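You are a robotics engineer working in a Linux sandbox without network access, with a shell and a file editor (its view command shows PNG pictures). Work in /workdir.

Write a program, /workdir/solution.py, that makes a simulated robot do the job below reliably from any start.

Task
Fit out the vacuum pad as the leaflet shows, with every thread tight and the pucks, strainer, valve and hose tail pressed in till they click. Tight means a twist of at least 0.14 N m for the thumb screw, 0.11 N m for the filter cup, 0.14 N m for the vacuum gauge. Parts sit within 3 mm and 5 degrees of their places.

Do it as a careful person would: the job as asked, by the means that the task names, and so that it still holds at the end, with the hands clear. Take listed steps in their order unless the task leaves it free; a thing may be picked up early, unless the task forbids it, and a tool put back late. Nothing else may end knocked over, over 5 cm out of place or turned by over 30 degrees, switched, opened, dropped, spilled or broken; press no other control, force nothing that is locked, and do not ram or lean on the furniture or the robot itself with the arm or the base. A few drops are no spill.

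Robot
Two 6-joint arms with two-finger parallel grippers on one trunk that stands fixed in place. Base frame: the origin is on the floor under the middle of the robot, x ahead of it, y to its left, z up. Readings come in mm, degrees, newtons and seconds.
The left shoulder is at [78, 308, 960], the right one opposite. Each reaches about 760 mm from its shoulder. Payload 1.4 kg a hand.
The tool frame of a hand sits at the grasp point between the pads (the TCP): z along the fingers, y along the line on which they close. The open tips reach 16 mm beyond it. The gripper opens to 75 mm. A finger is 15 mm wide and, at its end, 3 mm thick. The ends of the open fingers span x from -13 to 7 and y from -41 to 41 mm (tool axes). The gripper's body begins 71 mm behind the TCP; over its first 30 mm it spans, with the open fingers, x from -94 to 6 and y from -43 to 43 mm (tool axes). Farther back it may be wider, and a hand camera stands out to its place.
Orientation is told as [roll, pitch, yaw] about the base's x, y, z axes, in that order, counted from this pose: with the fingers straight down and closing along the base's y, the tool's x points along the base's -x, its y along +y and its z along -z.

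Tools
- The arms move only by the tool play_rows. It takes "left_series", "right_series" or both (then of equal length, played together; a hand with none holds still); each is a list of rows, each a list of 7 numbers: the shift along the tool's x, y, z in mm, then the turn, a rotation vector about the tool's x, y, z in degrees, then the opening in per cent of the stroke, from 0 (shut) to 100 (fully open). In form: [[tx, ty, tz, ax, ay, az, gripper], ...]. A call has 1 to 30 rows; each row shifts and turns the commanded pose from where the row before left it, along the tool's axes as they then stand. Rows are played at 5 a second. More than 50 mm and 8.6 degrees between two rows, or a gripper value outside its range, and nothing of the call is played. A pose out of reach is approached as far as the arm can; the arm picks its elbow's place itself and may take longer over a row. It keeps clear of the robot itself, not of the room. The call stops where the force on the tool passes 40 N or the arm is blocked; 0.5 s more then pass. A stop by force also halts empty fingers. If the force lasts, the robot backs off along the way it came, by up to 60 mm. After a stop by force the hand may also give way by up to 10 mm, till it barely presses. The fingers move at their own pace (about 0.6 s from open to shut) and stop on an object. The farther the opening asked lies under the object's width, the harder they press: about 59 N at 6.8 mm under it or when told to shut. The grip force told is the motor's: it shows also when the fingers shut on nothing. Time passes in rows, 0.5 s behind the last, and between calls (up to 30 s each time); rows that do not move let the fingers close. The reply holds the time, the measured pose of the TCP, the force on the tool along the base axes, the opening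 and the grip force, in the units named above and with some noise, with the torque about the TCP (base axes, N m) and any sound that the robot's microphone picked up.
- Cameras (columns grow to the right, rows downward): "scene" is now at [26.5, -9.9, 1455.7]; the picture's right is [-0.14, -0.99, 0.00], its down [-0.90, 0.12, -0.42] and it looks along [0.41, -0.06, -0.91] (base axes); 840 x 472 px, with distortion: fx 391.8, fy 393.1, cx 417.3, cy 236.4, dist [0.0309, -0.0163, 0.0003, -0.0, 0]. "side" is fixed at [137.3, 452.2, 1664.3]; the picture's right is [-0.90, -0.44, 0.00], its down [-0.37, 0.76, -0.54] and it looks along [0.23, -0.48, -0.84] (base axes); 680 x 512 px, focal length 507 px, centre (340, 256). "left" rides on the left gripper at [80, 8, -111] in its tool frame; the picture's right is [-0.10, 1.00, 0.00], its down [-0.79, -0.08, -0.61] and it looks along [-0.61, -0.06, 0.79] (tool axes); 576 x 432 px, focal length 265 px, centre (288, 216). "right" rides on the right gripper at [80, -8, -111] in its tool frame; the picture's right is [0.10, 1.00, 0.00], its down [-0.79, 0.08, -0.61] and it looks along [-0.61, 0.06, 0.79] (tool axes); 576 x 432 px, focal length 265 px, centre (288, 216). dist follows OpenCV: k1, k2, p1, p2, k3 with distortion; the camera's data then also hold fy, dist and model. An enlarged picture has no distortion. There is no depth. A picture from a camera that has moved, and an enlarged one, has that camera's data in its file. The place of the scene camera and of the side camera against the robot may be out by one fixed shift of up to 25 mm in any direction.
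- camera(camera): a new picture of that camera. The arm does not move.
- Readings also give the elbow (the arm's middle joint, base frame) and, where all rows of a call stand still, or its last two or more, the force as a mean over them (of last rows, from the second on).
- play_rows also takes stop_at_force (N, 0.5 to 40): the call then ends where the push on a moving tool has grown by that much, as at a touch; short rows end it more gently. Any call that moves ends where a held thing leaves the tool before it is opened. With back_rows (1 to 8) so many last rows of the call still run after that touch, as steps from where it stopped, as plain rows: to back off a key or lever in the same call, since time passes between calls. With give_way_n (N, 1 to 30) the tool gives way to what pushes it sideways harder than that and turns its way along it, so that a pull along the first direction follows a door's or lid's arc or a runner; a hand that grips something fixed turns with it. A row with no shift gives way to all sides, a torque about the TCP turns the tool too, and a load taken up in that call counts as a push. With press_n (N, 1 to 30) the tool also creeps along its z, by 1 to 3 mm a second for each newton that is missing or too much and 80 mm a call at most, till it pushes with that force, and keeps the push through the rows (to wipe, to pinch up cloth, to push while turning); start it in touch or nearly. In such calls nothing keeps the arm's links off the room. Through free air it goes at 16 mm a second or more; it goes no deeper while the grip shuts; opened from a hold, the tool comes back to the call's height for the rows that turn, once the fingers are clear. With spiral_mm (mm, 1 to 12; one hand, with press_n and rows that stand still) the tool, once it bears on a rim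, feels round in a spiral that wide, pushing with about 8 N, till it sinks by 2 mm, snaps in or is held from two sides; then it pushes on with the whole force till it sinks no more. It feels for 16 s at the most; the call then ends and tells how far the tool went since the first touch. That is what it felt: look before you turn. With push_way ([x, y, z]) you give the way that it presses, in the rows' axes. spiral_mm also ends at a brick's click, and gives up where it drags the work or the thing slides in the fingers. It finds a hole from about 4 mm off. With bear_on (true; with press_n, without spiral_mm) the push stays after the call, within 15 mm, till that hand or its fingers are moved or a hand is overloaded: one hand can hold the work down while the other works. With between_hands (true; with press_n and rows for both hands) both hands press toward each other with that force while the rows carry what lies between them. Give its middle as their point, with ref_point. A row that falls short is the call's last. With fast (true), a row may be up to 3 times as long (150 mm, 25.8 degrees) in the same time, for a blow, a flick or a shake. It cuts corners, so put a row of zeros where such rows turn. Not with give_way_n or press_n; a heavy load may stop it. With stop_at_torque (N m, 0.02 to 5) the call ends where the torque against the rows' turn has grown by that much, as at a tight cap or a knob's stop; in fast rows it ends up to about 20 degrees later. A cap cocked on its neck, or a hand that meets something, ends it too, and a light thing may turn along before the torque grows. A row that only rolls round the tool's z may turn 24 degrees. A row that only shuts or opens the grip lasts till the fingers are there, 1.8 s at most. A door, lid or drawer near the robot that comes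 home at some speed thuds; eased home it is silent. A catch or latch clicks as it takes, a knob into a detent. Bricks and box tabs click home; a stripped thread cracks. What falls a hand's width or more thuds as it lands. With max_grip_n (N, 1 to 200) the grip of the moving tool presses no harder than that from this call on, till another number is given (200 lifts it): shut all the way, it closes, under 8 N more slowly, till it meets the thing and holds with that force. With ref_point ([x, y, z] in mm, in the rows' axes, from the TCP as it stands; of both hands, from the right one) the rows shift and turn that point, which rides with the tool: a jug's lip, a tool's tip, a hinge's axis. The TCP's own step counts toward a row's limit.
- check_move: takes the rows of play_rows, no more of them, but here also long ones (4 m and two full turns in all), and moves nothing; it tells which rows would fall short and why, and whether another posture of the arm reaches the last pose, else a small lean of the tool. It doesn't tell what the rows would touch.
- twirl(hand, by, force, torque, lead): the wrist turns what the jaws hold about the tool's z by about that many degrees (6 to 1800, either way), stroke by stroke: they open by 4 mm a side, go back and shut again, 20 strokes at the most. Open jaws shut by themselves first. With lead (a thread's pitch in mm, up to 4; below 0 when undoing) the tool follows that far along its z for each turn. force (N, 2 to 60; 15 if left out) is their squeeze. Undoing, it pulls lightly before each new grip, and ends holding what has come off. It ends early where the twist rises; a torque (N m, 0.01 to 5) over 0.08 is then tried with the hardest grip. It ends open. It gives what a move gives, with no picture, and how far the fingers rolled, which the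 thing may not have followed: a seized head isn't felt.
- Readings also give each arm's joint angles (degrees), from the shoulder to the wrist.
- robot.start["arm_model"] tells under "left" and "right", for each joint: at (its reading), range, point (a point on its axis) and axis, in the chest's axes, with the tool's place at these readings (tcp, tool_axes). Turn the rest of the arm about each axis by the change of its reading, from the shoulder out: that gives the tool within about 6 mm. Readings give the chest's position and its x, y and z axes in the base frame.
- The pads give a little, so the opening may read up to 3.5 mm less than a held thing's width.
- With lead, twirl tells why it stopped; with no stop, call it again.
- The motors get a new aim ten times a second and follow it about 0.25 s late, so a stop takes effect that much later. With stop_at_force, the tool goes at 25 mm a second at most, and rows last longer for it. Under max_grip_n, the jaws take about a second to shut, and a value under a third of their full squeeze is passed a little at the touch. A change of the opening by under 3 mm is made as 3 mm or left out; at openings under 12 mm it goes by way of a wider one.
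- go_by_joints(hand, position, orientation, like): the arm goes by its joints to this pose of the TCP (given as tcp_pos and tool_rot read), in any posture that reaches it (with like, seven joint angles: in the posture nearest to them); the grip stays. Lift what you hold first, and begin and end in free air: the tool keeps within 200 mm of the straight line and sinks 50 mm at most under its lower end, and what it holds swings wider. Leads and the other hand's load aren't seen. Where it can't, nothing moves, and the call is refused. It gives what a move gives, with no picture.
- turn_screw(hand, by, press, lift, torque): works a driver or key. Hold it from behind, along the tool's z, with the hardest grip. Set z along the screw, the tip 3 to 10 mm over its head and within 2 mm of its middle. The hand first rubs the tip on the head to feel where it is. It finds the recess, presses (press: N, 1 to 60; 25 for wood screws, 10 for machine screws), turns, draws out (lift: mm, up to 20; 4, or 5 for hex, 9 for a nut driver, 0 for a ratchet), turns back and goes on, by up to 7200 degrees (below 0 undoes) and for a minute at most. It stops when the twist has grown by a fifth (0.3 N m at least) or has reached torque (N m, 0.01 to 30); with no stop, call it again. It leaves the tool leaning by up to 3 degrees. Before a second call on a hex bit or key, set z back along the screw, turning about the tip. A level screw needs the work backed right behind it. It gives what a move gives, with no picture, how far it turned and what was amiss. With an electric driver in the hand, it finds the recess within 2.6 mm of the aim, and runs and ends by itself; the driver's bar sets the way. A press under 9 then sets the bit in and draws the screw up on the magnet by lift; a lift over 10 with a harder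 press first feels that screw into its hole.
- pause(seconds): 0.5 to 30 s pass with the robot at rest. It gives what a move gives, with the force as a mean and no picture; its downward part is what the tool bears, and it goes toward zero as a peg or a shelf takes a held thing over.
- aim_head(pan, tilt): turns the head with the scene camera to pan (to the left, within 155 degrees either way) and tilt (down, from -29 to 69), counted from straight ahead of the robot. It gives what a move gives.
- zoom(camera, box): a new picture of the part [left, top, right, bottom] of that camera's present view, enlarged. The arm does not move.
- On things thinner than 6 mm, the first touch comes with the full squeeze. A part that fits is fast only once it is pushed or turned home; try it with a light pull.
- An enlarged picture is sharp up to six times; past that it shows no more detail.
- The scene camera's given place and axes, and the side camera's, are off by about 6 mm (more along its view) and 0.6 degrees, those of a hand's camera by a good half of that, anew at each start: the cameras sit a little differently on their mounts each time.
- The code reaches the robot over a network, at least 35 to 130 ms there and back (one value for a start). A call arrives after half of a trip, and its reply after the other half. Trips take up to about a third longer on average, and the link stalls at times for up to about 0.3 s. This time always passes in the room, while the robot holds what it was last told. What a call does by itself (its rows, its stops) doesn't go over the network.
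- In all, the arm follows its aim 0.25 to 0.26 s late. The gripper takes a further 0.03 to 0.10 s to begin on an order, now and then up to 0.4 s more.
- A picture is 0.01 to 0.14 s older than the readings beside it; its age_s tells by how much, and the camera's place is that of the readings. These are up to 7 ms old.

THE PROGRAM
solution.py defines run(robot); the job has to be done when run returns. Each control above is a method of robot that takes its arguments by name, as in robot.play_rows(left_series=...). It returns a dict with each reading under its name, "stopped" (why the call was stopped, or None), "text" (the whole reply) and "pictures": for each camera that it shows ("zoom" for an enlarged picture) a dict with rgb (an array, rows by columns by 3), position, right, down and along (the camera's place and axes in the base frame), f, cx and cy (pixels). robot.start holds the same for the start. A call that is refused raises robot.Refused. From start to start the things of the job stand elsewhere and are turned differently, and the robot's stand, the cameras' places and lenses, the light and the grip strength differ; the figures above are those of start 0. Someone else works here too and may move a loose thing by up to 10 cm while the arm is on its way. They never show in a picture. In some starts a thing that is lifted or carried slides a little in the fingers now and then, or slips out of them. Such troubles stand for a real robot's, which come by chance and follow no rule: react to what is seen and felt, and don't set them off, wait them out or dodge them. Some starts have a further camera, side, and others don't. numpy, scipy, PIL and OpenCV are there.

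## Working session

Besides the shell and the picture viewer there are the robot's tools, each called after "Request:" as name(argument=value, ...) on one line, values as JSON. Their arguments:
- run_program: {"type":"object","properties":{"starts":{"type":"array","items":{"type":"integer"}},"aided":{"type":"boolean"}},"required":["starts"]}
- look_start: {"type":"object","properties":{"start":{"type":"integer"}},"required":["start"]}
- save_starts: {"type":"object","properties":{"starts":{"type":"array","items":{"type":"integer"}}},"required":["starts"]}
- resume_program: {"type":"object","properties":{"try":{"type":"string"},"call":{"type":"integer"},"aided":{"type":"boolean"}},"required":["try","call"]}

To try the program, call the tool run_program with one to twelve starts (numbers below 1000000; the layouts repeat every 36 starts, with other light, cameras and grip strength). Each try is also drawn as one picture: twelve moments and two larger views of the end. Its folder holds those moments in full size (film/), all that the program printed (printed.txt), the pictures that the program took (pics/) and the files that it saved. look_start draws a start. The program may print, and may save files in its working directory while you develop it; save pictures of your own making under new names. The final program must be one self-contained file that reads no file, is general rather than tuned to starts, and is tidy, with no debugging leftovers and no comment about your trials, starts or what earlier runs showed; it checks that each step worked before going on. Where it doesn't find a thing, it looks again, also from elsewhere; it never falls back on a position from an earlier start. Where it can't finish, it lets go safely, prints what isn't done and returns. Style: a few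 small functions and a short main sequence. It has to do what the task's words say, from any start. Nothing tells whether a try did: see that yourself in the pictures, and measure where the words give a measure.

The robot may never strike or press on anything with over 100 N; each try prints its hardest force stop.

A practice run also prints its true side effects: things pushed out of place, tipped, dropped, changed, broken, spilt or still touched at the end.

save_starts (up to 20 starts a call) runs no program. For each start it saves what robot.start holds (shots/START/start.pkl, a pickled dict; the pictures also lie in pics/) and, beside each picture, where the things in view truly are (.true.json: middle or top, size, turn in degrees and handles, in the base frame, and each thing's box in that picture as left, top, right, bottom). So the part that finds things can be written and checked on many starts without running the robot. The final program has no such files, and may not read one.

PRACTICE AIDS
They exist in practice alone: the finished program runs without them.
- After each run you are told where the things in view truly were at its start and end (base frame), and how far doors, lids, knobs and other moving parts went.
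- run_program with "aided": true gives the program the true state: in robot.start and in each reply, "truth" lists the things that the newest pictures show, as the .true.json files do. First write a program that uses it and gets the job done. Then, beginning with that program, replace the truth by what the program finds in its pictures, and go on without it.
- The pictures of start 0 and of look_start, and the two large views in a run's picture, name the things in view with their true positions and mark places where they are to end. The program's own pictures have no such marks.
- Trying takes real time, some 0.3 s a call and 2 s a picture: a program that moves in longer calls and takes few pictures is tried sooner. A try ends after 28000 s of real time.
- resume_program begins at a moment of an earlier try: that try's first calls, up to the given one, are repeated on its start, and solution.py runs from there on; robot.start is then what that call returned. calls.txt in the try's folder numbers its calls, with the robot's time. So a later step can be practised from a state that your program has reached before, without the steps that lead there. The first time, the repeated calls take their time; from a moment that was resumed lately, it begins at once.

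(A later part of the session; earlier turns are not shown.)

```bash
cd /workdir; cat src/g_bench.py src/i_main.py; cat solution.py; cat dev/ex.py; cat build.py
```

```text
# ---------------------------------------------------------------- what the robot knows of the table

TABLE_EDGE = 200  # how far the table reaches from the middle of the boards toward the robot


class Bench:
    """The things on the table, in a frame that is tied to the head camera and levelled by the pad."""

    def __init__(self, robot):
        self.link, self.random = Link(robot), np.random.default_rng(0)
        self.hands = [Hand(self.link, name) for name in SIDES]
        self.pad, self.loose, self.fitted, self.doubted = None, [], [], []
        self.upset = False  # whether a step has failed since the table was last surveyed

    def open(self):
        """Find the pad, the boards and the leaflet."""
        for hand in self.hands:
            hand.park()
        self.link.call("aim_head", pan=0, tilt=56)
        self.head = view_of(self.link.call("camera", camera="scene")["pictures"]["scene"])
        overview, view = self.photograph()
        levelling = about(view.eye, swing(self.pad.T[:3, 2], Z))
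        self.head.C = overview.C = view.C = levelling @ view.C
        self.pad.T = levelling @ self.pad.T
        self.table = self.pad.T[2, 3] - PAD_HEIGHT
        middle = self.pad.middle() * [1, 1, 0] + self.table * Z
        self.boards = [find_fixture(view, f"{name} board", middle - 285 * side * Y, [self.pad]) for name, side in SIDES.items()]
        self.homes = [board.T for board in self.boards]
        self.centre = np.mean(self.homes, 0)[:3, 3]
        self.leaflet = find_fixture(overview, "leaflet", self.centre + 185 * X, [self.pad])
        self.view, self.overview = view, overview  # DEBUG

    def things(self, *left_out):
        every = [self.pad, *self.boards, self.leaflet, *self.loose, *self.fitted]
        return [thing for thing in every if thing not in left_out and all(thing is not hand.held for hand in self.hands)]

    def relief(self, *left_out):
        return Relief(self.things(*left_out), self.table)

    def host(self, kind):
        return next(thing for thing in [self.pad, *self.fitted] if thing.kind == kind)

    def move_work(self, move):
        """Move the pad with all that is fitted to it."""
        for thing in self.pad, *self.fitted:
            thing.T = move @ thing.T

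    def photograph(self):
        """An overview and a sharp view of the table from the head camera; also finds the pad in them."""
        head = self.head

        def enlarged(pixel, width):
            return view_of(self.link.zoom("scene", np.array(pixel), width, head.size), head.C)

        overview = enlarged(head.centre, head.size[0])
        if self.pad is None:
            self.pad = Thing("pad", spot_pad(overview))
            self.corners = head.project(self.pad.middle() + list(itertools.product((-260, 400), (-560, 560), [-18])))
        low, high = np.maximum(self.corners.min(0), 0), np.minimum(self.corners.max(0), head.size)
        extent = head.size * head.focal / SHARP
        counts = np.ceil((high - low - 8) / (extent - 8)).astype(int)
        middles = itertools.product(*map(np.linspace, low + extent / 2, high - extent / 2, counts))
        view = stitch([enlarged(middle, extent[0]) for middle in middles], overview, SHARP)
        view.white = overview.white = plate_white(view, self.pad.T)
        if hasattr(self, "table"):
            pad = follow_flat(view, self.pad, self.fitted)
        else:
            pad = refine(view, self.pad, (), 14, (0.5, 0.5, 2), 16, (10, 1))
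            pad = refine(view, pad, (), 4, (0.2, 0.2, 0.5), 4, (10, 1))
        self.move_work(pad.T @ inv(self.pad.T))
        return overview, view

    def survey(self):
        """Bring the places of all things up to date with the head camera."""
        for hand in self.hands:
            hand.park(self.relief())
        _, view = self.photograph()
        for board in self.boards:
            board.T = follow_flat(view, board, [self.pad]).T
        ground, known, self.loose = [self.pad, *self.boards, *self.fitted], self.loose, []
        for thing in known:
            seen = locate(view, thing.kind, thing.T[None], 6, ground, (2, 2), 1, self.loose)
            if seen.quality > PARTS[thing.kind].sure - 0.06:
                self.loose.append(thing if norm(seen.middle() - thing.middle()) < 4 else seen)
        self.find_parts(view)
        self.view = view  # DEBUG
        shot("survey", view, self.things(self.leaflet))  # DEBUG

    def find_parts(self, view):
        """Look in a view for the parts that are neither fitted nor known to lie somewhere."""
        ground = [self.pad, *self.boards]
        relief = Relief(ground + self.fitted, self.table)
        points = view.on_level(np.mgrid[:view.size[0], :view.size[1]].T, self.table + 5) - self.centre
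        free = (points[..., 0] > 5 - TABLE_EDGE) & (points[..., 0] < 330) & (abs(points[..., 1]) < 560)
        free &= ~cover(view, [self.leaflet], 5) & (cv2.erode(view.rgb.max(2), np.ones((9, 9))) > 0)
        maps = clue_maps(view, view.scale(self.centre))
        maps["whiter"] *= ~cover(view, [Thing("plate", self.pad.T)], 2)
        for kind, part in PARTS.items():
            for _ in range(part.count - sum(thing.kind == kind for thing in self.loose + self.fitted)):
                taken = self.loose + self.fitted
                clue = sum(maps[name] for name in part.clues) * (free & ~cover(view, taken, 2))
                thing = find_part(view, kind, clue, ground, relief, taken, [other for other in self.doubted if other.kind == kind])
                if thing:
                    self.loose.append(thing)
                    note("found", kind, thing.quality, thing.middle() - self.table * Z, angle_between(thing.T[:3, 2], Z))  # DEBUG

    def spots(self, relief, keep_out=0):
        """A few free, level places within easy reach, at least keep_out to the side of the pad's middle."""
        grid = np.mgrid[self.centre[0] - TABLE_EDGE + 60:560:20, -560:561:20, :1].reshape(3, -1).T
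        disc = np.vstack([radius * SPINS[:, :3, 0] for radius in (0, 12, 24, 36)])
        heights = relief.under(grid[:, None] + disc)
        grid[:, 2] = heights[:, 0, 0]
        level = (heights[..., -1].max(1) - heights[..., 0].min(1) < 2) & (grid[:, 2] < self.table + PAD_HEIGHT + 2)
        grid = grid[level & (abs(grid[:, 1] - self.pad.middle()[1]) >= keep_out) & (abs(grid[:, 1] - self.centre[1]) < 520)]
        chosen = []
        for aim in itertools.product((330, 430), (-430, -280, -130, 130, 280, 430), [0]):
            chosen += [norm((grid - aim)[:, :2], axis=1).argmin()] if len(grid) else []
        return grid[np.unique(chosen).astype(int)]

    def route(self, kind, goal, *left_out, keep_out=0):
        relief = self.relief(*left_out)
        return Route(self.hands, kind, goal, relief, self.spots(relief, keep_out))

    def nearest_hand(self, point):
        return min(self.hands, key=lambda hand: norm(point - arm_base(hand.side)))

    def outlooks(self, hand, point, distances, lean, relief):
        """Some tool poses from which the hand's camera sees the point."""
        random, n = self.random, 6000
        leans = turn(random.uniform(-lean, lean, (n, 3)) * [1, 1, 0]) @ turn(Z, random.uniform(-180, 180, n))
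        ahead = carry(hand.mount, random.uniform(*distances, (n, 1)) * unit(np.array([0, -0.3, 1])))
        poses = pose(point) @ leans @ pose(axes=DOWN) @ pose(-ahead)
        poses = poses[hand.reach(poses)[1] > 8][:800]
        return poses[relief.room(pose([10, 0, -25]) @ poses, hand_skin(75)) == len(Relief.MARGINS)]

    def tour(self, hand, point, count, relief):
        """Outlooks on a point that are as unlike each other as may be, in a handy order."""
        poses = self.outlooks(hand, point, (190, 270), 32, relief)
        if len(poses) < count:
            return poses
        q = hand.reach(poses)[0] * [2, 1, 1, 1, 1.5, 0.6]
        chosen = [abs(hand.reach(poses)[0] - hand.joints()).max(1).argmin()]
        while len(chosen) < count:
            chosen.append(np.min([norm(q - q[k], axis=1) for k in chosen], 0).argmax())
        for k in range(1, count):
            chosen[k:] = sorted(chosen[k:], key=lambda other: abs(q[other] - q[chosen[k - 1]]).max())
        return poses[chosen]

    def calibrate(self, hand, board):
        """Learn the arm's errors from its camera's views of the pad and of the board on its side."""
        relief = Relief(self.things(), self.table + 85)
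        for _ in range(3):
            hand.forget()
            misses = []
            for fixture, count in (self.pad, 8), (board, 3):
                for target in self.tour(hand, fixture.middle() + 15 * Z, count, relief):
                    hand.travel(target, relief)
                    view, seen = hand.look(), Thing(fixture.kind, fixture.T)
                    if len(hand.sightings) < 4:
                        view.white = plate_white(view, self.pad.T)
                        seen = search(view, seen, hand.fingers(), 55)
                    seen = refine(view, seen, hand.fingers(), 18, 3, 8, (10, 10))
                    misses.append(norm(seen.middle() - fixture.middle()))
                    if seen.quality > 0.6 and (len(hand.sightings) < 4 or misses[-1] < 12):
                        hand.learn(fixture.T @ inv(seen.T) @ view.C)
                        if fixture is self.pad:
                            hand.white = 350 * unit(plate_white(view, seen.T))
            note("calibrated", hand.name, np.array(misses), len(hand.sightings))  # DEBUG
            if len(hand.sightings) > 6 and np.median(misses[4:]) < 5:
                return hand.park(relief)
        raise Trouble(f"the {hand.name} hand's camera does not make out the pad")

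    def use(self, hand):
        """Get the other arm out of the way."""
        for other in self.hands:
            if other is not hand and not other.parked:
                other.park(self.relief())

    def visit(self, hand, thing):
        """A close view of a thing, from as steeply above as the hand can get."""
        relief, point = self.relief(), thing.middle()
        poses = self.outlooks(hand, point, 150 + thing.shape.radius + np.array([0, 40]), 55, relief)
        if not len(poses):
            raise Trouble(f"the {thing.kind} is out of the {hand.name} hand's sight")
        slant = angle_between((poses @ hand.mount)[:, :3, 3] - point, Z)
        self.use(hand)
        hand.travel(poses[(abs(slant - 30).clip(4) + abs(hand.reach(poses)[0] - hand.joints()).max(1) / 6).argmin()], relief, 60)
        return hand.look(point, thing.shape.radius + 28)

    def around(self, hand, thing):
        """What may hide a thing from the hand's camera."""
        near = [other for other in self.things(thing, self.leaflet)
                if norm(other.middle() - thing.middle()) < other.shape.radius + thing.shape.radius + 15]
        return hand.fingers() + near

    def confirm(self, thing, seen):
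        """Take over the pose in which a loose part was seen, or give the part up as lost."""
        note(" seen", thing.kind, seen.quality, seen.middle() - thing.middle(), angle_between(seen.T[:3, 2], Z))  # DEBUG
        if not convincing(seen):
            self.loose.remove(thing)
            self.doubted.append(thing)
            raise Trouble(f"the {thing.kind} is not where it was")
        thing.T = seen.T

    def inspect(self, hand, thing):
        """Make out from close by how a loose part lies."""
        view = self.visit(hand, thing)
        seen = recognise(view, thing, self.around(hand, thing), self.relief(thing))
        shot("inspect", view, [seen], thing=thing, others=self.around(hand, thing), head=self.view)  # DEBUG
        self.confirm(thing, seen)

    def sight_held(self, hand, view):
        """Correct where the held part sits in the fingers, between which it may have turned or slid."""
        held, tool = hand.held, hand.pose()

        def located(pitches, play):
            poses = tool @ about(12 * Z, turn(Y, pitches)) @ hand.hold
            return locate(view, held.kind, poses, 4, hand.fingers(), (1.5, 0.4, 1.5, 0.05, play, 0.2), 2, axes=tool[:3, :3])

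        kept, turned = located([0], 0.6), located([0, 5, -5, 10, -10, 17, -17, 25, -25], 5)
        seen = turned if turned.quality > kept.quality + 0.04 else kept
        note(" held", seen.quality, gap(hand.hold, inv(tool) @ seen.T))  # DEBUG
        if seen.quality > 0.4:
            held.T, hand.hold = seen.T, inv(tool) @ seen.T

    def sight_work(self, hand, kind, point, half=80):
        """A view of a point of the work, in which its pad or manifold and any held part are located again."""
        view, host = hand.look(point, half), self.host(kind)
        others = hand.fingers() + [thing for thing in (*self.fitted, hand.held) if thing and thing is not host]
        for radius, least in (10, 0.55), (30, 0.62), (5, 0.45):
            seen = refine(view, host, others, radius, (0, 0, radius / 12), 0, (3, 3, 1.5, 0.3, 0.3, 0.7))
            note(" work", kind, seen.quality, gap(host.T, seen.T))  # DEBUG
            if seen.quality > least:
                break
        else:
            shot("lost work", view, [seen], others=others)  # DEBUG
            raise Trouble(f"the {kind} is not where it was")
        self.move_work(seen.T @ inv(host.T))
        if hand.held:
            self.sight_held(hand, view)
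            shot("aim", view, [host, hand.held], others=others)  # DEBUG
        return view


# ---------------------------------------------------------------- the job

def leaflet_steps():
    return [
        Seat("manifold", "pad", (0, -109, -17), 0, slide_in, rest_home),
        *(Seat("screw", "manifold", (x, -36, 6), 14, peck_in, screw_home) for x in (40, -40)),
        *(Seat("puck", "pad", (x, y, 0), 9, peck_in, click_home) for x, y in PUCK_HOLES),
        Seat("strainer", "pad", (0, 0, 0), 9, peck_in, click_home),
        *(Seat("long strip", "pad", (0, 60 * way, 1.5), 0, lay_in, bed_home, yaw=90 - 90 * way) for way in (1, -1)),
        *(Seat("short strip", "pad", (75 * way, 0, 1.5), 0, lay_in, bed_home, yaw=-90 * way) for way in (1, -1)),
        Seat("fence", "pad", (114, 0, -17), 12, peck_in, press_home, yaw=90),
        Seat("cartridge", "manifold", (-28, 0, 30), 11, peck_in, press_home),
        Seat("cup", "manifold", (-28, 0, 24), 30, peck_in, screw_home),
        Seat("gauge", "manifold", (22, 0, 26.2), 8.8, peck_in, screw_home),
        Seat("hose tail", "manifold", (-67, 0, 24), 11, peck_in, click_home),
        Seat("valve", "manifold", (66.5, 0, 24), 11, peck_in, click_home),
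    ]


def fit_part(bench, seat):
    """Bring a part onto its seat, unless it is there already, and make it fast."""
    for thing in list(bench.loose):
        off = gap(seat.pose(bench) @ symmetries(seat.kind), thing.T)
        if thing.kind == seat.kind and not (seat.thing or seat.redo) and (abs(off) < [3, 3, seat.ready, 6, 6, 9]).all(1).any():
            adopt(bench, seat, thing)
    if seat.thing is None:
        seat.redo = False
        hand = fetch(bench, seat)
        bench.link.clicked = False
        seat.put(bench, hand, seat)
        adopt(bench, seat, let_go(hand))
    else:
        hand = bench.nearest_hand(seat.thing.middle())
        bench.visit(hand, seat.thing)
    behold(bench, hand, seat)
    seat.fasten(bench, seat)
    seat.thing.T = seat.thing.T if seat.kind == "manifold" else seat.pose(bench)
    seat.done, bench.link.clicked = True, False


def prepare(bench):
    """Clear the pad's way and draw it near."""
    pad = bench.pad.middle()
    for thing in list(bench.loose):
        points = carry(thing.T, thing.shape.corners)
        if pad[0] > 394 and (abs(points[:, 1] - pad[1]) < 140)[points[:, 0] < pad[0] + 100].any():
            route = bench.route(thing.kind, None, thing, keep_out=200)
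            set_down(bench, take(bench, thing, route), route)
    draw_near(bench)


def recover(bench):
    """Lay down what a hand still holds, get the hands clear and look at the table anew."""
    for hand in bench.hands:
        if not hand.parked:
            if hand.held and abs(hand.reading("grip_width") - hand.width) < 4:
                lift(hand)
                set_down(bench, hand, bench.route(hand.held.kind, None, keep_out=200))
            else:
                hand.width = min(hand.reading("grip_width"), 60)
                let_go(hand)
    bench.survey()


def persist(bench, action, *arguments, tries=4):
    """Do something, recovering and trying again after trouble; returns whether it got done."""
    for attempt in range(tries):
        try:
            if attempt or bench.upset:
                recover(bench)
            bench.upset = False
            action(bench, *arguments)
            return True
        except Trouble as trouble:
            bench.upset = True
            note("TROUBLE", trouble, bench.link.reply["time"])  # DEBUG
    return False


import sys; sys.path.insert(0,'/workdir/dev')
from ex import *
@safe
def run(robot):
    b=begin(robot); print(persist(b,prepare,tries=2)); b.survey(); jobs(b,None,3); recover(b)
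import sys,time,os,traceback,copy; sys.path.insert(0,'/workdir/dev')
import lib
from lib import *
from dbg import *
np.set_printoptions(precision=1,suppress=True,linewidth=200)
def start_no(): return int(os.getcwd().split('start')[-1].split('_')[0])
NS=[0]
def slim(v):
    v=copy.copy(v); v.rgb=v.rgb.astype(np.float16); return v
def true_note(kind):
    t=TRUTH[0]
    if not t: return
    t=t['things'] if isinstance(t,dict) else t
    pad=[x for x in t if x['name']=='vacuum pad']
    if not pad: return
    P=pose(pad[0]['centre'])@turn(Z,pad[0]['yaw']+90)@pose([-14,48,19])
    for x in t:
        p=carry(inv(P),np.array(x['centre']))
        if all(w in x['name'] for w in kind.split()) and abs(p[0]-14)<125 and abs(p[1]+48)<140: note('   TRUE',kind,p,x['yaw']-pad[0]['yaw'],x['tilt'])
def _shot(label,view,things,others=(),crop=None,thing=None,head=None):
    if label=='measure' and things[-1].kind!='puck': true_note(things[-1].kind)
    NS[0]+=1; os.makedirs('sh',exist_ok=True); name='sh/%03d_%s'%(NS[0],label.replace(' ','_')); note('   #%d'%NS[0],label)
    cv2.imwrite(name+'.jpg',overlay(view,things,others,crop=crop,up=1 if crop is None else 400)[...,::-1])
    if label!='survey': pickle.dump(dict(view=slim(view),things=[(t.kind,t.T) for t in things],others=[(t.kind,t.T,[k for k in FINGERS if FINGERS[k] is t.shape]) for t in others],thing=thing and (thing.kind,thing.T)),open(name+'.pkl','wb'))
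def load_shot(f):
    d=pickle.load(open(f,'rb')); v=d['view']; v.rgb=v.rgb.astype(np.float32)
    return v,[Thing(*t) for t in d['things']],[Thing(k,T,FINGERS[w[0]] if w else None) for k,T,w in d['others']],d['thing'] and Thing(*d['thing'])
def safe(f):
    def run(robot):
        LOG[0]=open('log.txt','w'); SHOT[0]=_shot; t0=time.process_time()
        try: f(Log(robot,False))
        except Exception as e:
            m=('ERR',repr(e),[(x.lineno,x.name) for x in traceback.extract_tb(e.__traceback__)[1:]]); print(*m); note(*m)
        print('cpu',round(time.process_time()-t0))
    return run
def dump(b,path):
    R=b.link.robot; b.link.robot=None; vs=b.view,b.overview; b.view,b.overview=map(slim,vs)
    pickle.dump(b,open(path,'wb')); b.link.robot=R; b.view,b.overview=vs
    if R: note('checkpoint',path,'call',R.n)
def undump(path,robot=None):
    b=pickle.load(open(path,'rb'))
    for v in b.view,b.overview: v.rgb=v.rgb.astype(np.float32)
    for t in b.things(): t.shape=SHAPES[t.kind]
    b.__dict__.setdefault('doubted',[]); b.link.robot=robot
    if robot and 'left_tcp_pos' in robot.start: b.link.reply=robot.start
    return b
def begin(robot):
    b=Bench(robot); b.open(); b.find_parts(b.view); shot('survey',b.view,b.things(b.leaflet))
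    for h,bd in zip(b.hands,b.boards): b.calibrate(h,bd)
    return b
def jobs(b,which=None,tries=3,stop=False):
    if not hasattr(b,'seats'): b.seats=leaflet_steps()
    for k,seat in enumerate(b.seats):
        if seat.done or which is not None and k not in which: continue
        t=b.link.reply['time']; note('=====',k,seat.kind,t); ok=persist(b,fit_part,seat,tries=tries); print(k,seat.kind[:5],'ok' if ok else 'FAIL',round(b.link.reply['time']-t),end='; ')
        if not ok and (stop or k==0): return
import glob,sys
src=''.join(open(f).read() for f in sorted(glob.glob('/workdir/src/*.py')))
open('/workdir/dev/lib.py','w').write(src)
```

```bash
cd /workdir; cat src/b_shapes.py src/d_survey.py
```

```text
# ---------------------------------------------------------------- shapes of the things

def box(material, xs, ys, zs):
    return material, np.array(list(itertools.product(xs, ys, zs)), float)


def lathe(material, profile, at=np.eye(4), sides=32):
    """A convex piece turned about z from a profile of (radius, height) pairs."""
    around = turn(Z, np.arange(sides) * 360 / sides)[:, :3, 0]
    return material, carry(at, np.vstack([r * around + z * Z for r, z in profile]))


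def drum(material, radius, low, high, chamfer=0.0, **options):
    profile = [(radius - chamfer, low), (radius, low + chamfer), (radius, high - chamfer), (radius - chamfer, high)]
    return lathe(material, sorted(set(profile)), **options)


def hole(material, x, y, z, radius):
    """A round mark on a level face; it runs clockwise, as the material lies outside."""
    return material, np.array([x, y, z]) + radius * turn(Z, np.arange(20) * -18)[:, :3, 0]


def frame(material, x, y, z, way):
    """A rectangular mark on a level face, with the material inside (way 1) or outside (way -1)."""
    return material, np.array([[x, y, z], [-x, y, z], [-x, -y, z], [x, -y, z]], float)[::way]


def skin(corners, spacing):
    """Points spread over the surface of a convex piece."""
    points = []
    for triangle in corners[ConvexHull(corners).simplices]:
        n = int(norm(triangle - np.roll(triangle, 1, 0), axis=1).max() / spacing) + 1
        points += [np.array([i, j, n - i - j]) / n @ triangle for i in range(n + 1) for j in range(n + 1 - i)]
    points = np.vstack([corners, points])
    return points[np.unique(np.rint(points / spacing * 1.3), axis=0, return_index=True)[1]]


class Shape:
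    """A rigid body made of convex pieces, with samples along its edges and marks."""

    def __init__(self, pieces, marks=(), spacing=1.5):
        self.pieces, self.planes, edges = pieces, [], []
        for material, corners in pieces:
            hull = ConvexHull(corners)
            self.planes.append(np.unique(hull.equations.round(5), axis=0))
            for face, others in enumerate(hull.neighbors):
                for k, other in enumerate(others):
                    a, b = hull.equations[[face, other], :3]
                    if face < other and a @ b < 0.9999:
                        edges.append((material, *corners[np.delete(hull.simplices[face], k)], a, b, a + b))
        for material, line in marks:
            edges += [(material, p, q, Z, Z, np.cross(q - p, Z)) for p, q in zip(line, np.roll(line, -1, 0))]
        material, start, end, face_a, face_b, outward = (np.array(column) for column in zip(*edges))
        length = norm(end - start, axis=1)
        count = np.ceil(length / spacing).astype(int)
        edge, part = np.repeat(np.arange(len(count)), count), np.concatenate([(np.arange(n) + 0.5) / n for n in count])
        self.points = start[edge] + (end - start)[edge] * part[:, None]
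        self.material, self.length = material[edge], (length / count)[edge]
        self.tangent, self.outward = unit(end - start)[edge], unit(outward)[edge]
        self.face_a, self.face_b = face_a[edge], face_b[edge]
        bend = (self.face_a * self.face_b).sum(1)
        self.drawn = (bend < 0.3) | (bend > 0.9999)
        self.rim = ~self.drawn & (bend < 0.75) & (np.maximum(abs(self.face_a[:, 2]), abs(self.face_b[:, 2])) > 0.99)
        self.holes = np.reshape([line.mean(0) for _, line in marks if len(line) > 4], (-1, 3))
        self.corners = np.vstack([corners for _, corners in pieces])
        self.middle = (self.corners.min(0) + self.corners.max(0)) / 2
        self.radius = norm(self.corners - self.middle, axis=1).max()
        self.skin = np.vstack([skin(corners, 5 * spacing) for _, corners in pieces])

    def blocks(self, points, eye):
        """Which of the points this shape hides from the eye (both in its own frame)."""
        hidden, ray = np.zeros(len(points), bool), eye - points
        for (material, _), planes in zip(self.pieces, self.planes):
            if material != "clear":
                height, climb = points @ planes[:, :3].T + planes[:, 3] + 0.06, ray @ planes[:, :3].T
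                cross = -height / np.where(climb == 0, 1e-9, climb)
                hidden |= np.where(climb < 0, cross, 0).max(1, initial=0) < np.where(climb < 0, 0.7, cross).min(1)
        return hidden


class Thing:
    def __init__(self, kind, T, shape=None):
        self.kind, self.T, self.shape = kind, T, shape or SHAPES[kind]

    def middle(self):
        return carry(self.T, self.shape.middle)

    def hides(self, points, eye):
        back = inv(self.T)
        return self.shape.blocks(carry(back, points), carry(back, eye))

    def outline(self, eye, others=(), rims=False):
        """Indices of the edge samples that show from the eye, with or without the soft rims of round faces."""
        shape, own_eye = self.shape, carry(inv(self.T), eye)
        a, b = (((own_eye - shape.points) * face).sum(1) > 0 for face in (shape.face_a, shape.face_b))
        index = np.flatnonzero((a != b) | (a & b & shape.drawn) | (rims & shape.rim & (a & b | (shape.material == "clear"))))
        index = index[~shape.blocks(shape.points[index], own_eye)]
        for other in others:
            index = index[~other.hides(carry(self.T, shape.points[index]), eye)]
        return index


PUCK_HOLES = list(itertools.product((38, -38), (27, -27)))
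BOARD = box("pine", (-140, 140), (-115, 115), (0, 18))
PLATE = box("metal", (-89.3, 89.3), (-74.7, 74.7), (-17, 0))
SIDEWAYS = pose([0, 0, 8.5]) @ turn(X, -90)
SHAPES = {
    "pad": Shape([PLATE, box("wood", (-106, 134), (-183, 87), (-37, -17))],
                 [frame("metal", 81.6, 66.6, 0, -1), frame("metal", 68.4, 53.4, 0, 1), hole("metal", 0, 0, 0, 6)]
                 + [hole("metal", x, y, 0, 3.3) for x, y in PUCK_HOLES]
                 + [hole("wood", 114, y, -17, 4.5) for y in (-50, 50)]
                 + [hole("wood", x, -145, -17, 3) for x in (-40, 40)], spacing=3),
    "plate": Shape([PLATE], spacing=8),
    "left board": Shape([BOARD], [hole("pine", -110, y, 18, 3.6) for y in (75, 25, -25, -75)]
                        + [hole("pine", x, -90, 18, 4.6) for x in (-20, 80)], spacing=4),
    "right board": Shape([BOARD, drum("beech", 3.5, 18, 29, at=pose([-11, 81, 0]), sides=8)],
                         [hole("pine", -110, y, 18, r) for y, r in ((80, 4.6), (25, 6.2), (-30, 3.3), (-85, 3.3))]
                         + [hole("pine", x, 80, 18, 4.6) for x in (-60, 100)], spacing=4),
    "leaflet": Shape([("paper", carry(turn(Y, 29), box("paper", (0, 2), (-217, 217), (0, 302))[1])),
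                      box("paper", (15, 190), (-217, 217), (0, 3))], spacing=8),
    "manifold": Shape([box("metal", (-82, 82), (-18, 18), (0, 24)), box("metal", (-55, 55), (-48, -18), (0, 6)),
                       drum("brass", 14, 24, 30, 0.8, at=pose(-28 * X)), drum("brass", 3.5, 30, 41, 0.8, at=pose(-28 * X)),
                       drum("brass", 7, 18, 34, at=SIDEWAYS, sides=6), drum("brass", 2.5, 34, 46, 0.6, at=SIDEWAYS)],
                      [hole("metal", x, 0, 24, 4.6) for x in (-67, 22, 66.5)] + [hole("metal", x, -36, 6, 3.8) for x in (-40, 40)],
                      spacing=2.5),
    "screw": Shape([drum("black", 11, 20, 32, 0.8), drum("black", 6.5, 0, 20), drum("steel", 2.5, -14, 0, 0.6)]),
    "puck": Shape([drum("blue", 10, 0, 8, 0.8), drum("blue", 3, -9, 0, 0.6)]),
    "strainer": Shape([drum("bronze", 9.5, 0, 8, 0.8), drum("bronze", 5.5, -8, 0, 0.6)]),
    "long strip": Shape([box("black", (-81, 81), (-5.7, 5.7), (-6.1, 6.1))], spacing=2),
    "short strip": Shape([box("black", (-53, 53), (-5.7, 5.7), (-6.1, 6.1))], spacing=2),
    "fence": Shape([box("beech", (-70, 70), (-7.6, 7.6), (0, 35.6))]
                   + [drum("beech", 4, -12, 0, 0.6, at=pose(x * X)) for x in (-50, 50)], spacing=2),
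    "cartridge": Shape([drum("cream", 9, 0, 24, 0.5)], [hole("cream", 0, 0, 24, 4)]),
    "cup": Shape([drum("clear", 18, 0, 40, 0.5)]),
    "gauge": Shape([drum("black", 21, 11, 30, 1.8), drum("brass", 7, 0, 11, sides=6), drum("brass", 4, -11, 0, 0.6)],
                   [hole("black", 0, 0, 30, 19.2), ("paper", hole("paper", 0, 0, 30, 19.2)[1][::-1])]),
    "hose tail": Shape([drum("brass", 7.5, 0, 14, 0.8), drum("brass", 4.2, 14, 32.5, 0.8), drum("brass", 4, -11, 0, 0.6)]),
    "valve": Shape([drum("red", 10, 18, 28, 1.2), drum("brass", 8, 0, 18, 0.6), drum("brass", 4, -11, 0, 0.6)]),
}

# how many there are, what gives them away, the size of such a patch, the quality of a sure match, tilts at which they lie
Part = collections.namedtuple("Part", "count clues patch sure rests")
PARTS = {
    "manifold": Part(1, ["brass"], 14, 0.62, []),
    "fence": Part(1, ["beech"], 30, 0.72, []),
    "puck": Part(4, ["blue"], 10, 0.7, [51, 90]),
    "valve": Part(1, ["red"], 8, 0.55, [80, 90]),
    "long strip": Part(2, ["black"], 10, 0.8, []),
    "short strip": Part(2, ["black"], 10, 0.76, []),
    "gauge": Part(1, ["whiter", "black"], 30, 0.52, [54, 90]),
    "screw": Part(2, ["black"], 14, 0.62, [78, 90]),
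    "strainer": Part(1, ["bronze"], 10, 0.72, [64, 90]),
    "hose tail": Part(1, ["brass"], 8, 0.62, [75, 90, 105]),
    "cartridge": Part(1, ["whiter"], 12, 0.6, [90]),
    "cup": Part(1, ["greener"], 30, 0.5, [90]),
}
WEIGHTS = {"manifold": 4.6}  # newtons

FINGER = [(16, -6, 3), (-12, -32, 7), (-42, -60, 17), (-58, -103, 22), (-71, -103, 22)]  # z, back edge, thickness


def finger_pieces(way, swell):
    rings = [box("dark", (back - swell, 6 + swell), (-way * swell / 2, way * (thick + swell)), (z,))[1] for z, back, thick in FINGER]
    return [("dark", np.vstack(pair)) for pair in zip(rings, rings[1:])]


FINGERS = {way: Shape(finger_pieces(way, 1.2), spacing=20) for way in (1, -1)}
PALM = [box("dark", (-106, 12), (-49, 49), (-121, -65)), box("dark", (-81, -7), (-38, 38), (-206, -109)),
        box("dark", (0, 108), (-30, 30), (-148, -100))]
FINGER_SKIN = np.vstack([skin(corners + [0, 0, extra], spacing)
                         for (_, corners), spacing, extra in zip(finger_pieces(1, 0), (6, 16, 30, 40), (0.7, 2, 5, 5))])
PALM_SKIN = np.vstack([skin(corners, 36) for _, corners in PALM])


def hand_skin(*widths):
    """Points on a hand with its fingers at these widths, in the tool's frame."""
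    return np.vstack([PALM_SKIN] + [(FINGER_SKIN + width / 2 * Y) * [1, way, 1] for width in widths for way in (1, -1)])


class Relief:
    """The height of the things over every square millimetre, also grown sideways by some margins."""

    CORNER, SIZE, MARGINS = np.array([0, -800]), np.array([1000, 1600]), (0, 1, 2, 4, 7)

    def __init__(self, things, table):
        self.table, height = table, np.full(self.SIZE, table, np.float32)
        height[:165] = 905  # the robot's stand
        self.holes = np.vstack([carry(thing.T, thing.shape.holes) for thing in things])
        for thing in things:
            for (_, corners), planes in zip(thing.shape.pieces, thing.shape.planes):
                corners = carry(thing.T, corners)[:, :2] - self.CORNER
                (x0, y0), (x1, y1) = np.clip([corners.min(0), corners.max(0) + 1], 0, self.SIZE).astype(int)
                planes = planes @ inv(thing.T)
                cells = np.mgrid[x0:x1, y0:y1].transpose(1, 2, 0) + self.CORNER
                rising = planes[:, 2] > -1e-3
                levels = -(cells @ planes[:, :2].T + planes[:, 3]) / np.where(rising, planes[:, 2].clip(1e-3), planes[:, 2])
                top, bottom = levels[..., rising].min(-1), levels[..., ~rising].max(-1)
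                if thing.kind == "pad":
                    x, y, z = np.moveaxis(carry(inv(thing.T), np.dstack([cells, top])), -1, 0)
                    top -= 5 * (z > -1) * (abs(np.maximum(abs(x) - 75, abs(y) - 60)) < 6.6)  # the groove
                height[x0:x1, y0:y1] = np.maximum(height[x0:x1, y0:y1], np.where(top > bottom, top, 0))
        discs = [cv2.getStructuringElement(cv2.MORPH_ELLIPSE, (2 * r + 1,) * 2) for r in self.MARGINS]
        self.heights = np.stack([cv2.dilate(height, disc) for disc in discs], -1)
        self.floor = cv2.erode(height, discs[2])

    def cells(self, points):
        return tuple(np.moveaxis(np.clip(np.rint(points[..., :2]).astype(int) - self.CORNER, 0, self.SIZE - 1), -1, 0))

    def under(self, points):
        return self.heights[self.cells(points)]

    def depth(self, points):
        """How deep points lie in the things, not counting those that just graze a side."""
        return self.floor[self.cells(points)] - points[..., 2]

    def rest(self, thing):
        """The pose in which a thing comes to rest when it is let down from about its present one."""
        T, points = thing.T, thing.shape.points[::2]
        if T[2, 2] > 0.9 and points[:, 2].min() < -8:
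            near_hole = norm(carry(T, points)[:, None, :2] - self.holes[:, :2], axis=2).min(1) < 9
            points = points[(points[:, 2] > -0.1) | ~near_hole]
        for reach in 4, 2, 0.7, 0.3:
            tilts = np.mgrid[-3:4, -3:4, :1].reshape(3, -1).T * reach
            poses = about(carry(T, thing.shape.middle), turn(tilts)) @ T
            lifts = self.depth(carry(poses, points)).max(1)
            best = (lifts + 0.04 * norm(tilts, axis=1)).argmin()
            T = pose(lifts[best] * Z) @ poses[best]
        return T

    def sink(self, poses, points, eye):
        """The poses, each moved along the eye's line of sight to the lowest place that is free for its points."""
        placed = carry(poses, points)
        rays = placed.mean(1) - eye
        heights = self.table + np.array([0, 6, 12, 18, 20, 28, 37, 50])[:, None] - placed[..., 2].min(1)
        shifts = rays * (heights / rays[:, 2])[..., None]
        buried = (self.depth(placed + shifts[:, :, None]) > 1.5).mean(-1)
        return pose(shifts[np.maximum(buried, 0.06).argmin(0), np.arange(len(poses))]) @ poses

    def bears(self, poses, points):
        """Whether, in each pose, the points rest on something on all sides of their middle."""
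        placed = carry(poses, points)
        touching = placed[..., 2] < self.under(placed)[..., 3] + 4
        spans = (placed - placed.mean(1, keepdims=True)) @ turn(Z, np.arange(0, 360, 30))[:, :3, 0].T
        return ((spans > -8) & touching[..., None]).any(1).all(1)

    def room(self, poses, points):
        """For each pose, how many of the margins its points keep; 0 is a collision."""
        kept = []
        for chunk in np.array_split(poses, len(poses) // 500 + 1):
            placed = carry(chunk, points)
            kept.append((placed[..., 2:] > self.under(placed)).all(1).sum(1))
        return np.concatenate(kept)


# ---------------------------------------------------------------- the table as the head camera sees it

PAD_HEIGHT, BOARD_HEIGHT = 37, 18
SHARP = 1500  # focal length (pixels) of the enlarged view of the table


def match_pad(view, middle, half, yaws, pitch):
    """Best (score, pose) of a flat pattern of the pad, a bright plate on a warm board, around a point."""
    corner, best = np.array([-118, -195, 0]), (-1, None)
    pattern = np.zeros((264 // pitch, 294 // pitch, 2), np.float32)
    pattern[12 // pitch:252 // pitch, 12 // pitch:282 // pitch] = 0, 0.7
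    pattern[24 // pitch:207 // pitch, 120 // pitch:270 // pitch] = 0.8, 0
    grid = np.mgrid[-half:half:pitch, -half:half:pitch, :1].transpose(1, 2, 3, 0)[:, :, 0]
    for yaw in yaws:
        points = carry(pose(middle) @ turn(Z, yaw), grid)
        tone = tones(view, view.sample(view.project(points)))
        scores = cv2.matchTemplate(tone[..., :2].copy(), pattern, cv2.TM_CCOEFF_NORMED)
        if scores.max() > best[0]:
            best = scores.max(), pose(points[np.unravel_index(scores.argmax(), scores.shape)]) @ turn(Z, yaw) @ pose(-corner)
    return best


def spot_pad(view, height=775):
    """A rough pose of the pad anywhere in the view."""
    _, T = match_pad(view, view.on_level(view.centre, height), 600, range(0, 360, 8), 6)
    yaws = rotvec(T)[2] + np.arange(-6, 7, 1.5)
    score, T = max((match_pad(view, T[:3, 3] + rise * Z, 280, yaws, 3) for rise in (-20, 0, 20)), key=lambda found: found[0])
    if score < 0.6:
        raise Trouble("the pad is not to be seen")
    return T


def plate_white(view, T):
    """The colour of the bare plate, which serves as white."""
    rgb = view.sample(view.project(carry(T, np.mgrid[-60:61:6, -48:49:6, :1].reshape(3, -1).T)))
    return np.median(rgb[rgb[:, 2] >= np.percentile(rgb[:, 2], 40)], 0)


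def stitch(tiles, overview, focal):
    """One large view from enlarged pictures of a camera, evened out to the overview's exposure."""
    corners = np.vstack([(np.array([[0, 0], tile.size - 1]) - tile.centre) / tile.focal for tile in tiles]) * focal
    low, size = np.floor(corners.min(0)), np.ceil(np.ptp(corners, axis=0)).astype(int)
    total, count = np.zeros((size[1], size[0], 3), np.float32), np.full((size[1], size[0], 1), 1e-6, np.float32)
    for tile in tiles:
        probe = np.mgrid[20:tile.size[0] - 20:8, 20:tile.size[1] - 20:8].T.reshape(-1, 2)
        gain = np.median((overview.sample(overview.project(tile.eye + 500 * tile.ray(probe))) + 1) / (tile.sample(probe) + 1), 0)
        warp = np.column_stack([np.eye(2) * focal / tile.focal, -low - tile.centre * focal / tile.focal])
        weight = np.outer(*(np.minimum(np.arange(n), np.arange(n)[::-1]).clip(0, 20) ** 2 for n in tile.size[::-1]))
        layer = cv2.warpAffine(np.dstack([tile.rgb * gain * weight[..., None], weight]).astype(np.float32), warp, tuple(size))
        total += layer[..., :3]
        count += layer[..., 3:]
    return View(total / count, overview.C, focal, -low, overview.white)


def attitudes(kind, heading=None, leaning=False):
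    """The ways in which a kind of thing may lie, as rotations.

    A long one may be known to point along a heading, and a round one may be leaning on something."""
    def product(yaws, *tilts):
        yaws = yaws if heading is None else heading + np.arange(-4, 5, 2)
        return (turn(Z, yaws)[:, None] @ np.array(tilts)).reshape(-1, 4, 4)

    if kind == "manifold":
        return product(np.arange(0, 360, 6), np.eye(4), *turn(turn(Z, np.arange(0, 360, 45))[:, :3, 0], 13))
    if kind == "fence":
        return product(np.arange(0, 180, 4), np.eye(4), turn(X, 90), turn(X, -90))
    if "strip" in kind:
        return product(np.arange(0, 180, 3), *turn(Y, [0, 14, -14, 30, -30]))
    return np.vstack([turn(Y, [0] if kind == "cup" else [0, 180]), product(np.arange(0, 360, 15), *turn(Y, PARTS[kind].rests))]
                     + [product(np.arange(0, 360, 24), *turn(Y, [20, 38, 68, 112, 135, 158]))] * leaning)


def peaks(image, size, least):
    """Pixels at which the blurred image peaks, the highest first and at least size apart."""
    small = cv2.GaussianBlur(cv2.resize(image, None, fx=0.25, fy=0.25, interpolation=cv2.INTER_AREA), (0, 0), size / 12)
    while small.max() > least:
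        row, column = np.unravel_index(small.argmax(), small.shape)
        yield np.array([column, row]) * 4 + 1.5
        cv2.circle(small, (int(column), int(row)), int(size / 2), 0, -1)


FLAT = (10, 10, 0.3, 0.05, 0.05, 3)  # how far a thing that stands flat on the table may be out


def find_fixture(view, kind, place, others):
    """A board or the leaflet near the place where it belongs."""
    poses = (pose(place + np.outer([-60, 0, 60], X))[:, None] @ turn(Z, np.arange(-6, 7, 2))).reshape(-1, 4, 4)
    rough = locate(view, kind, poses, 70, others, FLAT)
    return refine(view, rough, others, 10, (0, 0, 1.5), 0, FLAT)


def follow_flat(view, thing, others):
    """The pad or a board located again; it may have been slid over the table."""
    near = refine(view, thing, others, 8, (0, 0, 1), 0, FLAT)
    far = refine(view, thing, others, 45 if near.quality > 0.55 else 110, (0, 0, 12), 0, FLAT)
    return max(near, refine(view, far, others, 8, (0, 0, 1), 0, FLAT), key=lambda seen: seen.score)


def clue_maps(view, scale):
    """For each clue to a part, from 0 to 1 how much each pixel shows it; scale in pixels to a millimetre."""
    tone, gain = tones(view), np.float32([50, 120, 400])
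    small = cv2.resize(tone, None, fx=0.25 / scale, fy=0.25 / scale, interpolation=cv2.INTER_AREA)
    around = cv2.medianBlur(np.clip(small * gain + 128, 0, 255).astype(np.uint8), 21)
    bright, warm, green = np.moveaxis(tone - cv2.resize((around - np.float32(128)) / gain, tuple(view.size)), -1, 0)
    return {"whiter": np.clip((bright - warm / 2 - 0.2) / 0.3, 0, 1) * (tone[..., 1] < 0.33),
            "greener": np.clip((green - warm / 5) / 0.09, 0, 1) * (abs(bright) < 0.6),
            **{material: likeness(tone, material) for material in ("brass", "beech", "blue", "red", "black", "bronze")}}


def resting_poses(kind, point, relief, eye, heading=None):
    """The poses in which a part may rest on the relief if the eye sees its middle at the point."""
    shape = SHAPES[kind]
    poses = relief.sink(pose(point) @ attitudes(kind, heading) @ pose(-shape.middle), shape.skin, eye)
    if "strip" in kind:
        borne = relief.bears(poses, shape.skin)
        poses = poses[borne] if borne.any() else poses
    if shape.corners[:, 2].min() > -8:
        return poses
    in_holder = relief.sink(poses[:1], shape.skin[shape.skin[:, 2] >= 0], eye)
    if kind == "fence":
        return np.vstack([poses, relief.sink(poses[::3], shape.skin[shape.skin[:, 2] >= 0], eye)])
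    return np.vstack([in_holder, poses[1:]]) if norm(relief.holes - in_holder[0, :3, 3], axis=1).min() < 4 else poses


RESTING = (4, 4, 0.8, 0.6, 0.6, 10)  # how far a part may be from a pose in which it rests


def convincing(seen):
    """Whether a match in a close view is good enough; the gauge's thin bezel never matches as well as the others."""
    return seen.quality > (0.46 if seen.kind == "gauge" else 0.56)


def recognise(view, thing, others, relief):
    """How a part lies, by a close view; it is taken to rest on the relief unless the view clearly says otherwise."""
    kind, shape, heading = thing.kind, thing.shape, None
    if shape.radius > 40:
        free = search(view, thing, others, 20, 10)
        heading = np.degrees(np.arctan2(free.T[1, 0], free.T[0, 0]))
    else:
        poses = np.vstack([pose(thing.middle()) @ attitudes(kind, leaning=True) @ pose(-shape.middle), thing.T[None]])
        poses = (pose(np.outer([-6, 6], unit(thing.middle() - view.eye)))[:, None] @ poses).reshape(-1, 4, 4)
        free = refine(view, locate(view, kind, poses, 20, others, keep=6), others, 3, 8, 8, (8, 6))
    plain = locate(view, kind, resting_poses(kind, free.middle(), relief, view.eye, heading), shape.radius / 5, others, RESTING, 5)
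    guesses = []
    if shape.radius < 40:
        guesses = [plain, locate(view, kind, pose(free.middle()) @ attitudes(kind) @ pose(-shape.middle), 3, others, (4, 4, 4, 1, 1, 8))]
    for resting in [free] if guesses else [free, plain, thing]:
        for radius in 12, 4:
            resting = refine(view, Thing(kind, relief.rest(resting)), others, radius, (0, 0, 2), 1.5, RESTING)
        guesses.append(resting)
    resting = max(guesses, key=lambda seen: seen.quality + 0.04 * (seen is plain))
    note(" rest/free", resting.quality, free.quality, angle_between(free.T[:3, 2], Z), free.middle() - resting.middle())  # DEBUG
    buried = relief.depth(carry(free.T, shape.skin[shape.skin[:, 2] > -7])).max()
    return resting if resting.quality > free.quality - 0.09 - max(buried - 2, 0) / 40 else free


def find_part(view, kind, clue, ground, relief, taken, doubted):
    """The best candidate for a part where a view shows its clue, or None; the relief is that of the ground."""
    shape, best = SHAPES[kind], None
    size = PARTS[kind].patch * view.scale(view.on_level(view.size / 2, relief.table))
    for _ in range(8):
        pixel = next(peaks(clue, size, 0.08), None)
        if pixel is None or best and best.quality > PARTS[kind].sure:
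            break
        point = view.on_level(pixel, relief.table + 20)
        if shape.radius > 40:
            anchor, radius = (np.array([-28, 0, 30]), 16) if kind == "manifold" else (shape.middle, 0.8 * shape.radius)
            point = locate(view, kind, pose(point) @ attitudes(kind) @ pose(-anchor), radius, keep=5, taken=taken).middle()
        thing = locate(view, kind, resting_poses(kind, point, relief, view.eye), 14, ground, (3, 4), 4, taken)
        doubts = sum(norm(other.middle() - thing.middle()) < 15 for other in doubted)
        thing.quality *= 0.85 ** doubts
        best = thing if best is None or thing.quality > best.quality else best
        clue = cv2.circle(clue * ~cover(view, [thing], 3), pixel.astype(int).tolist(), int(size), 0, -1)
    return best
```

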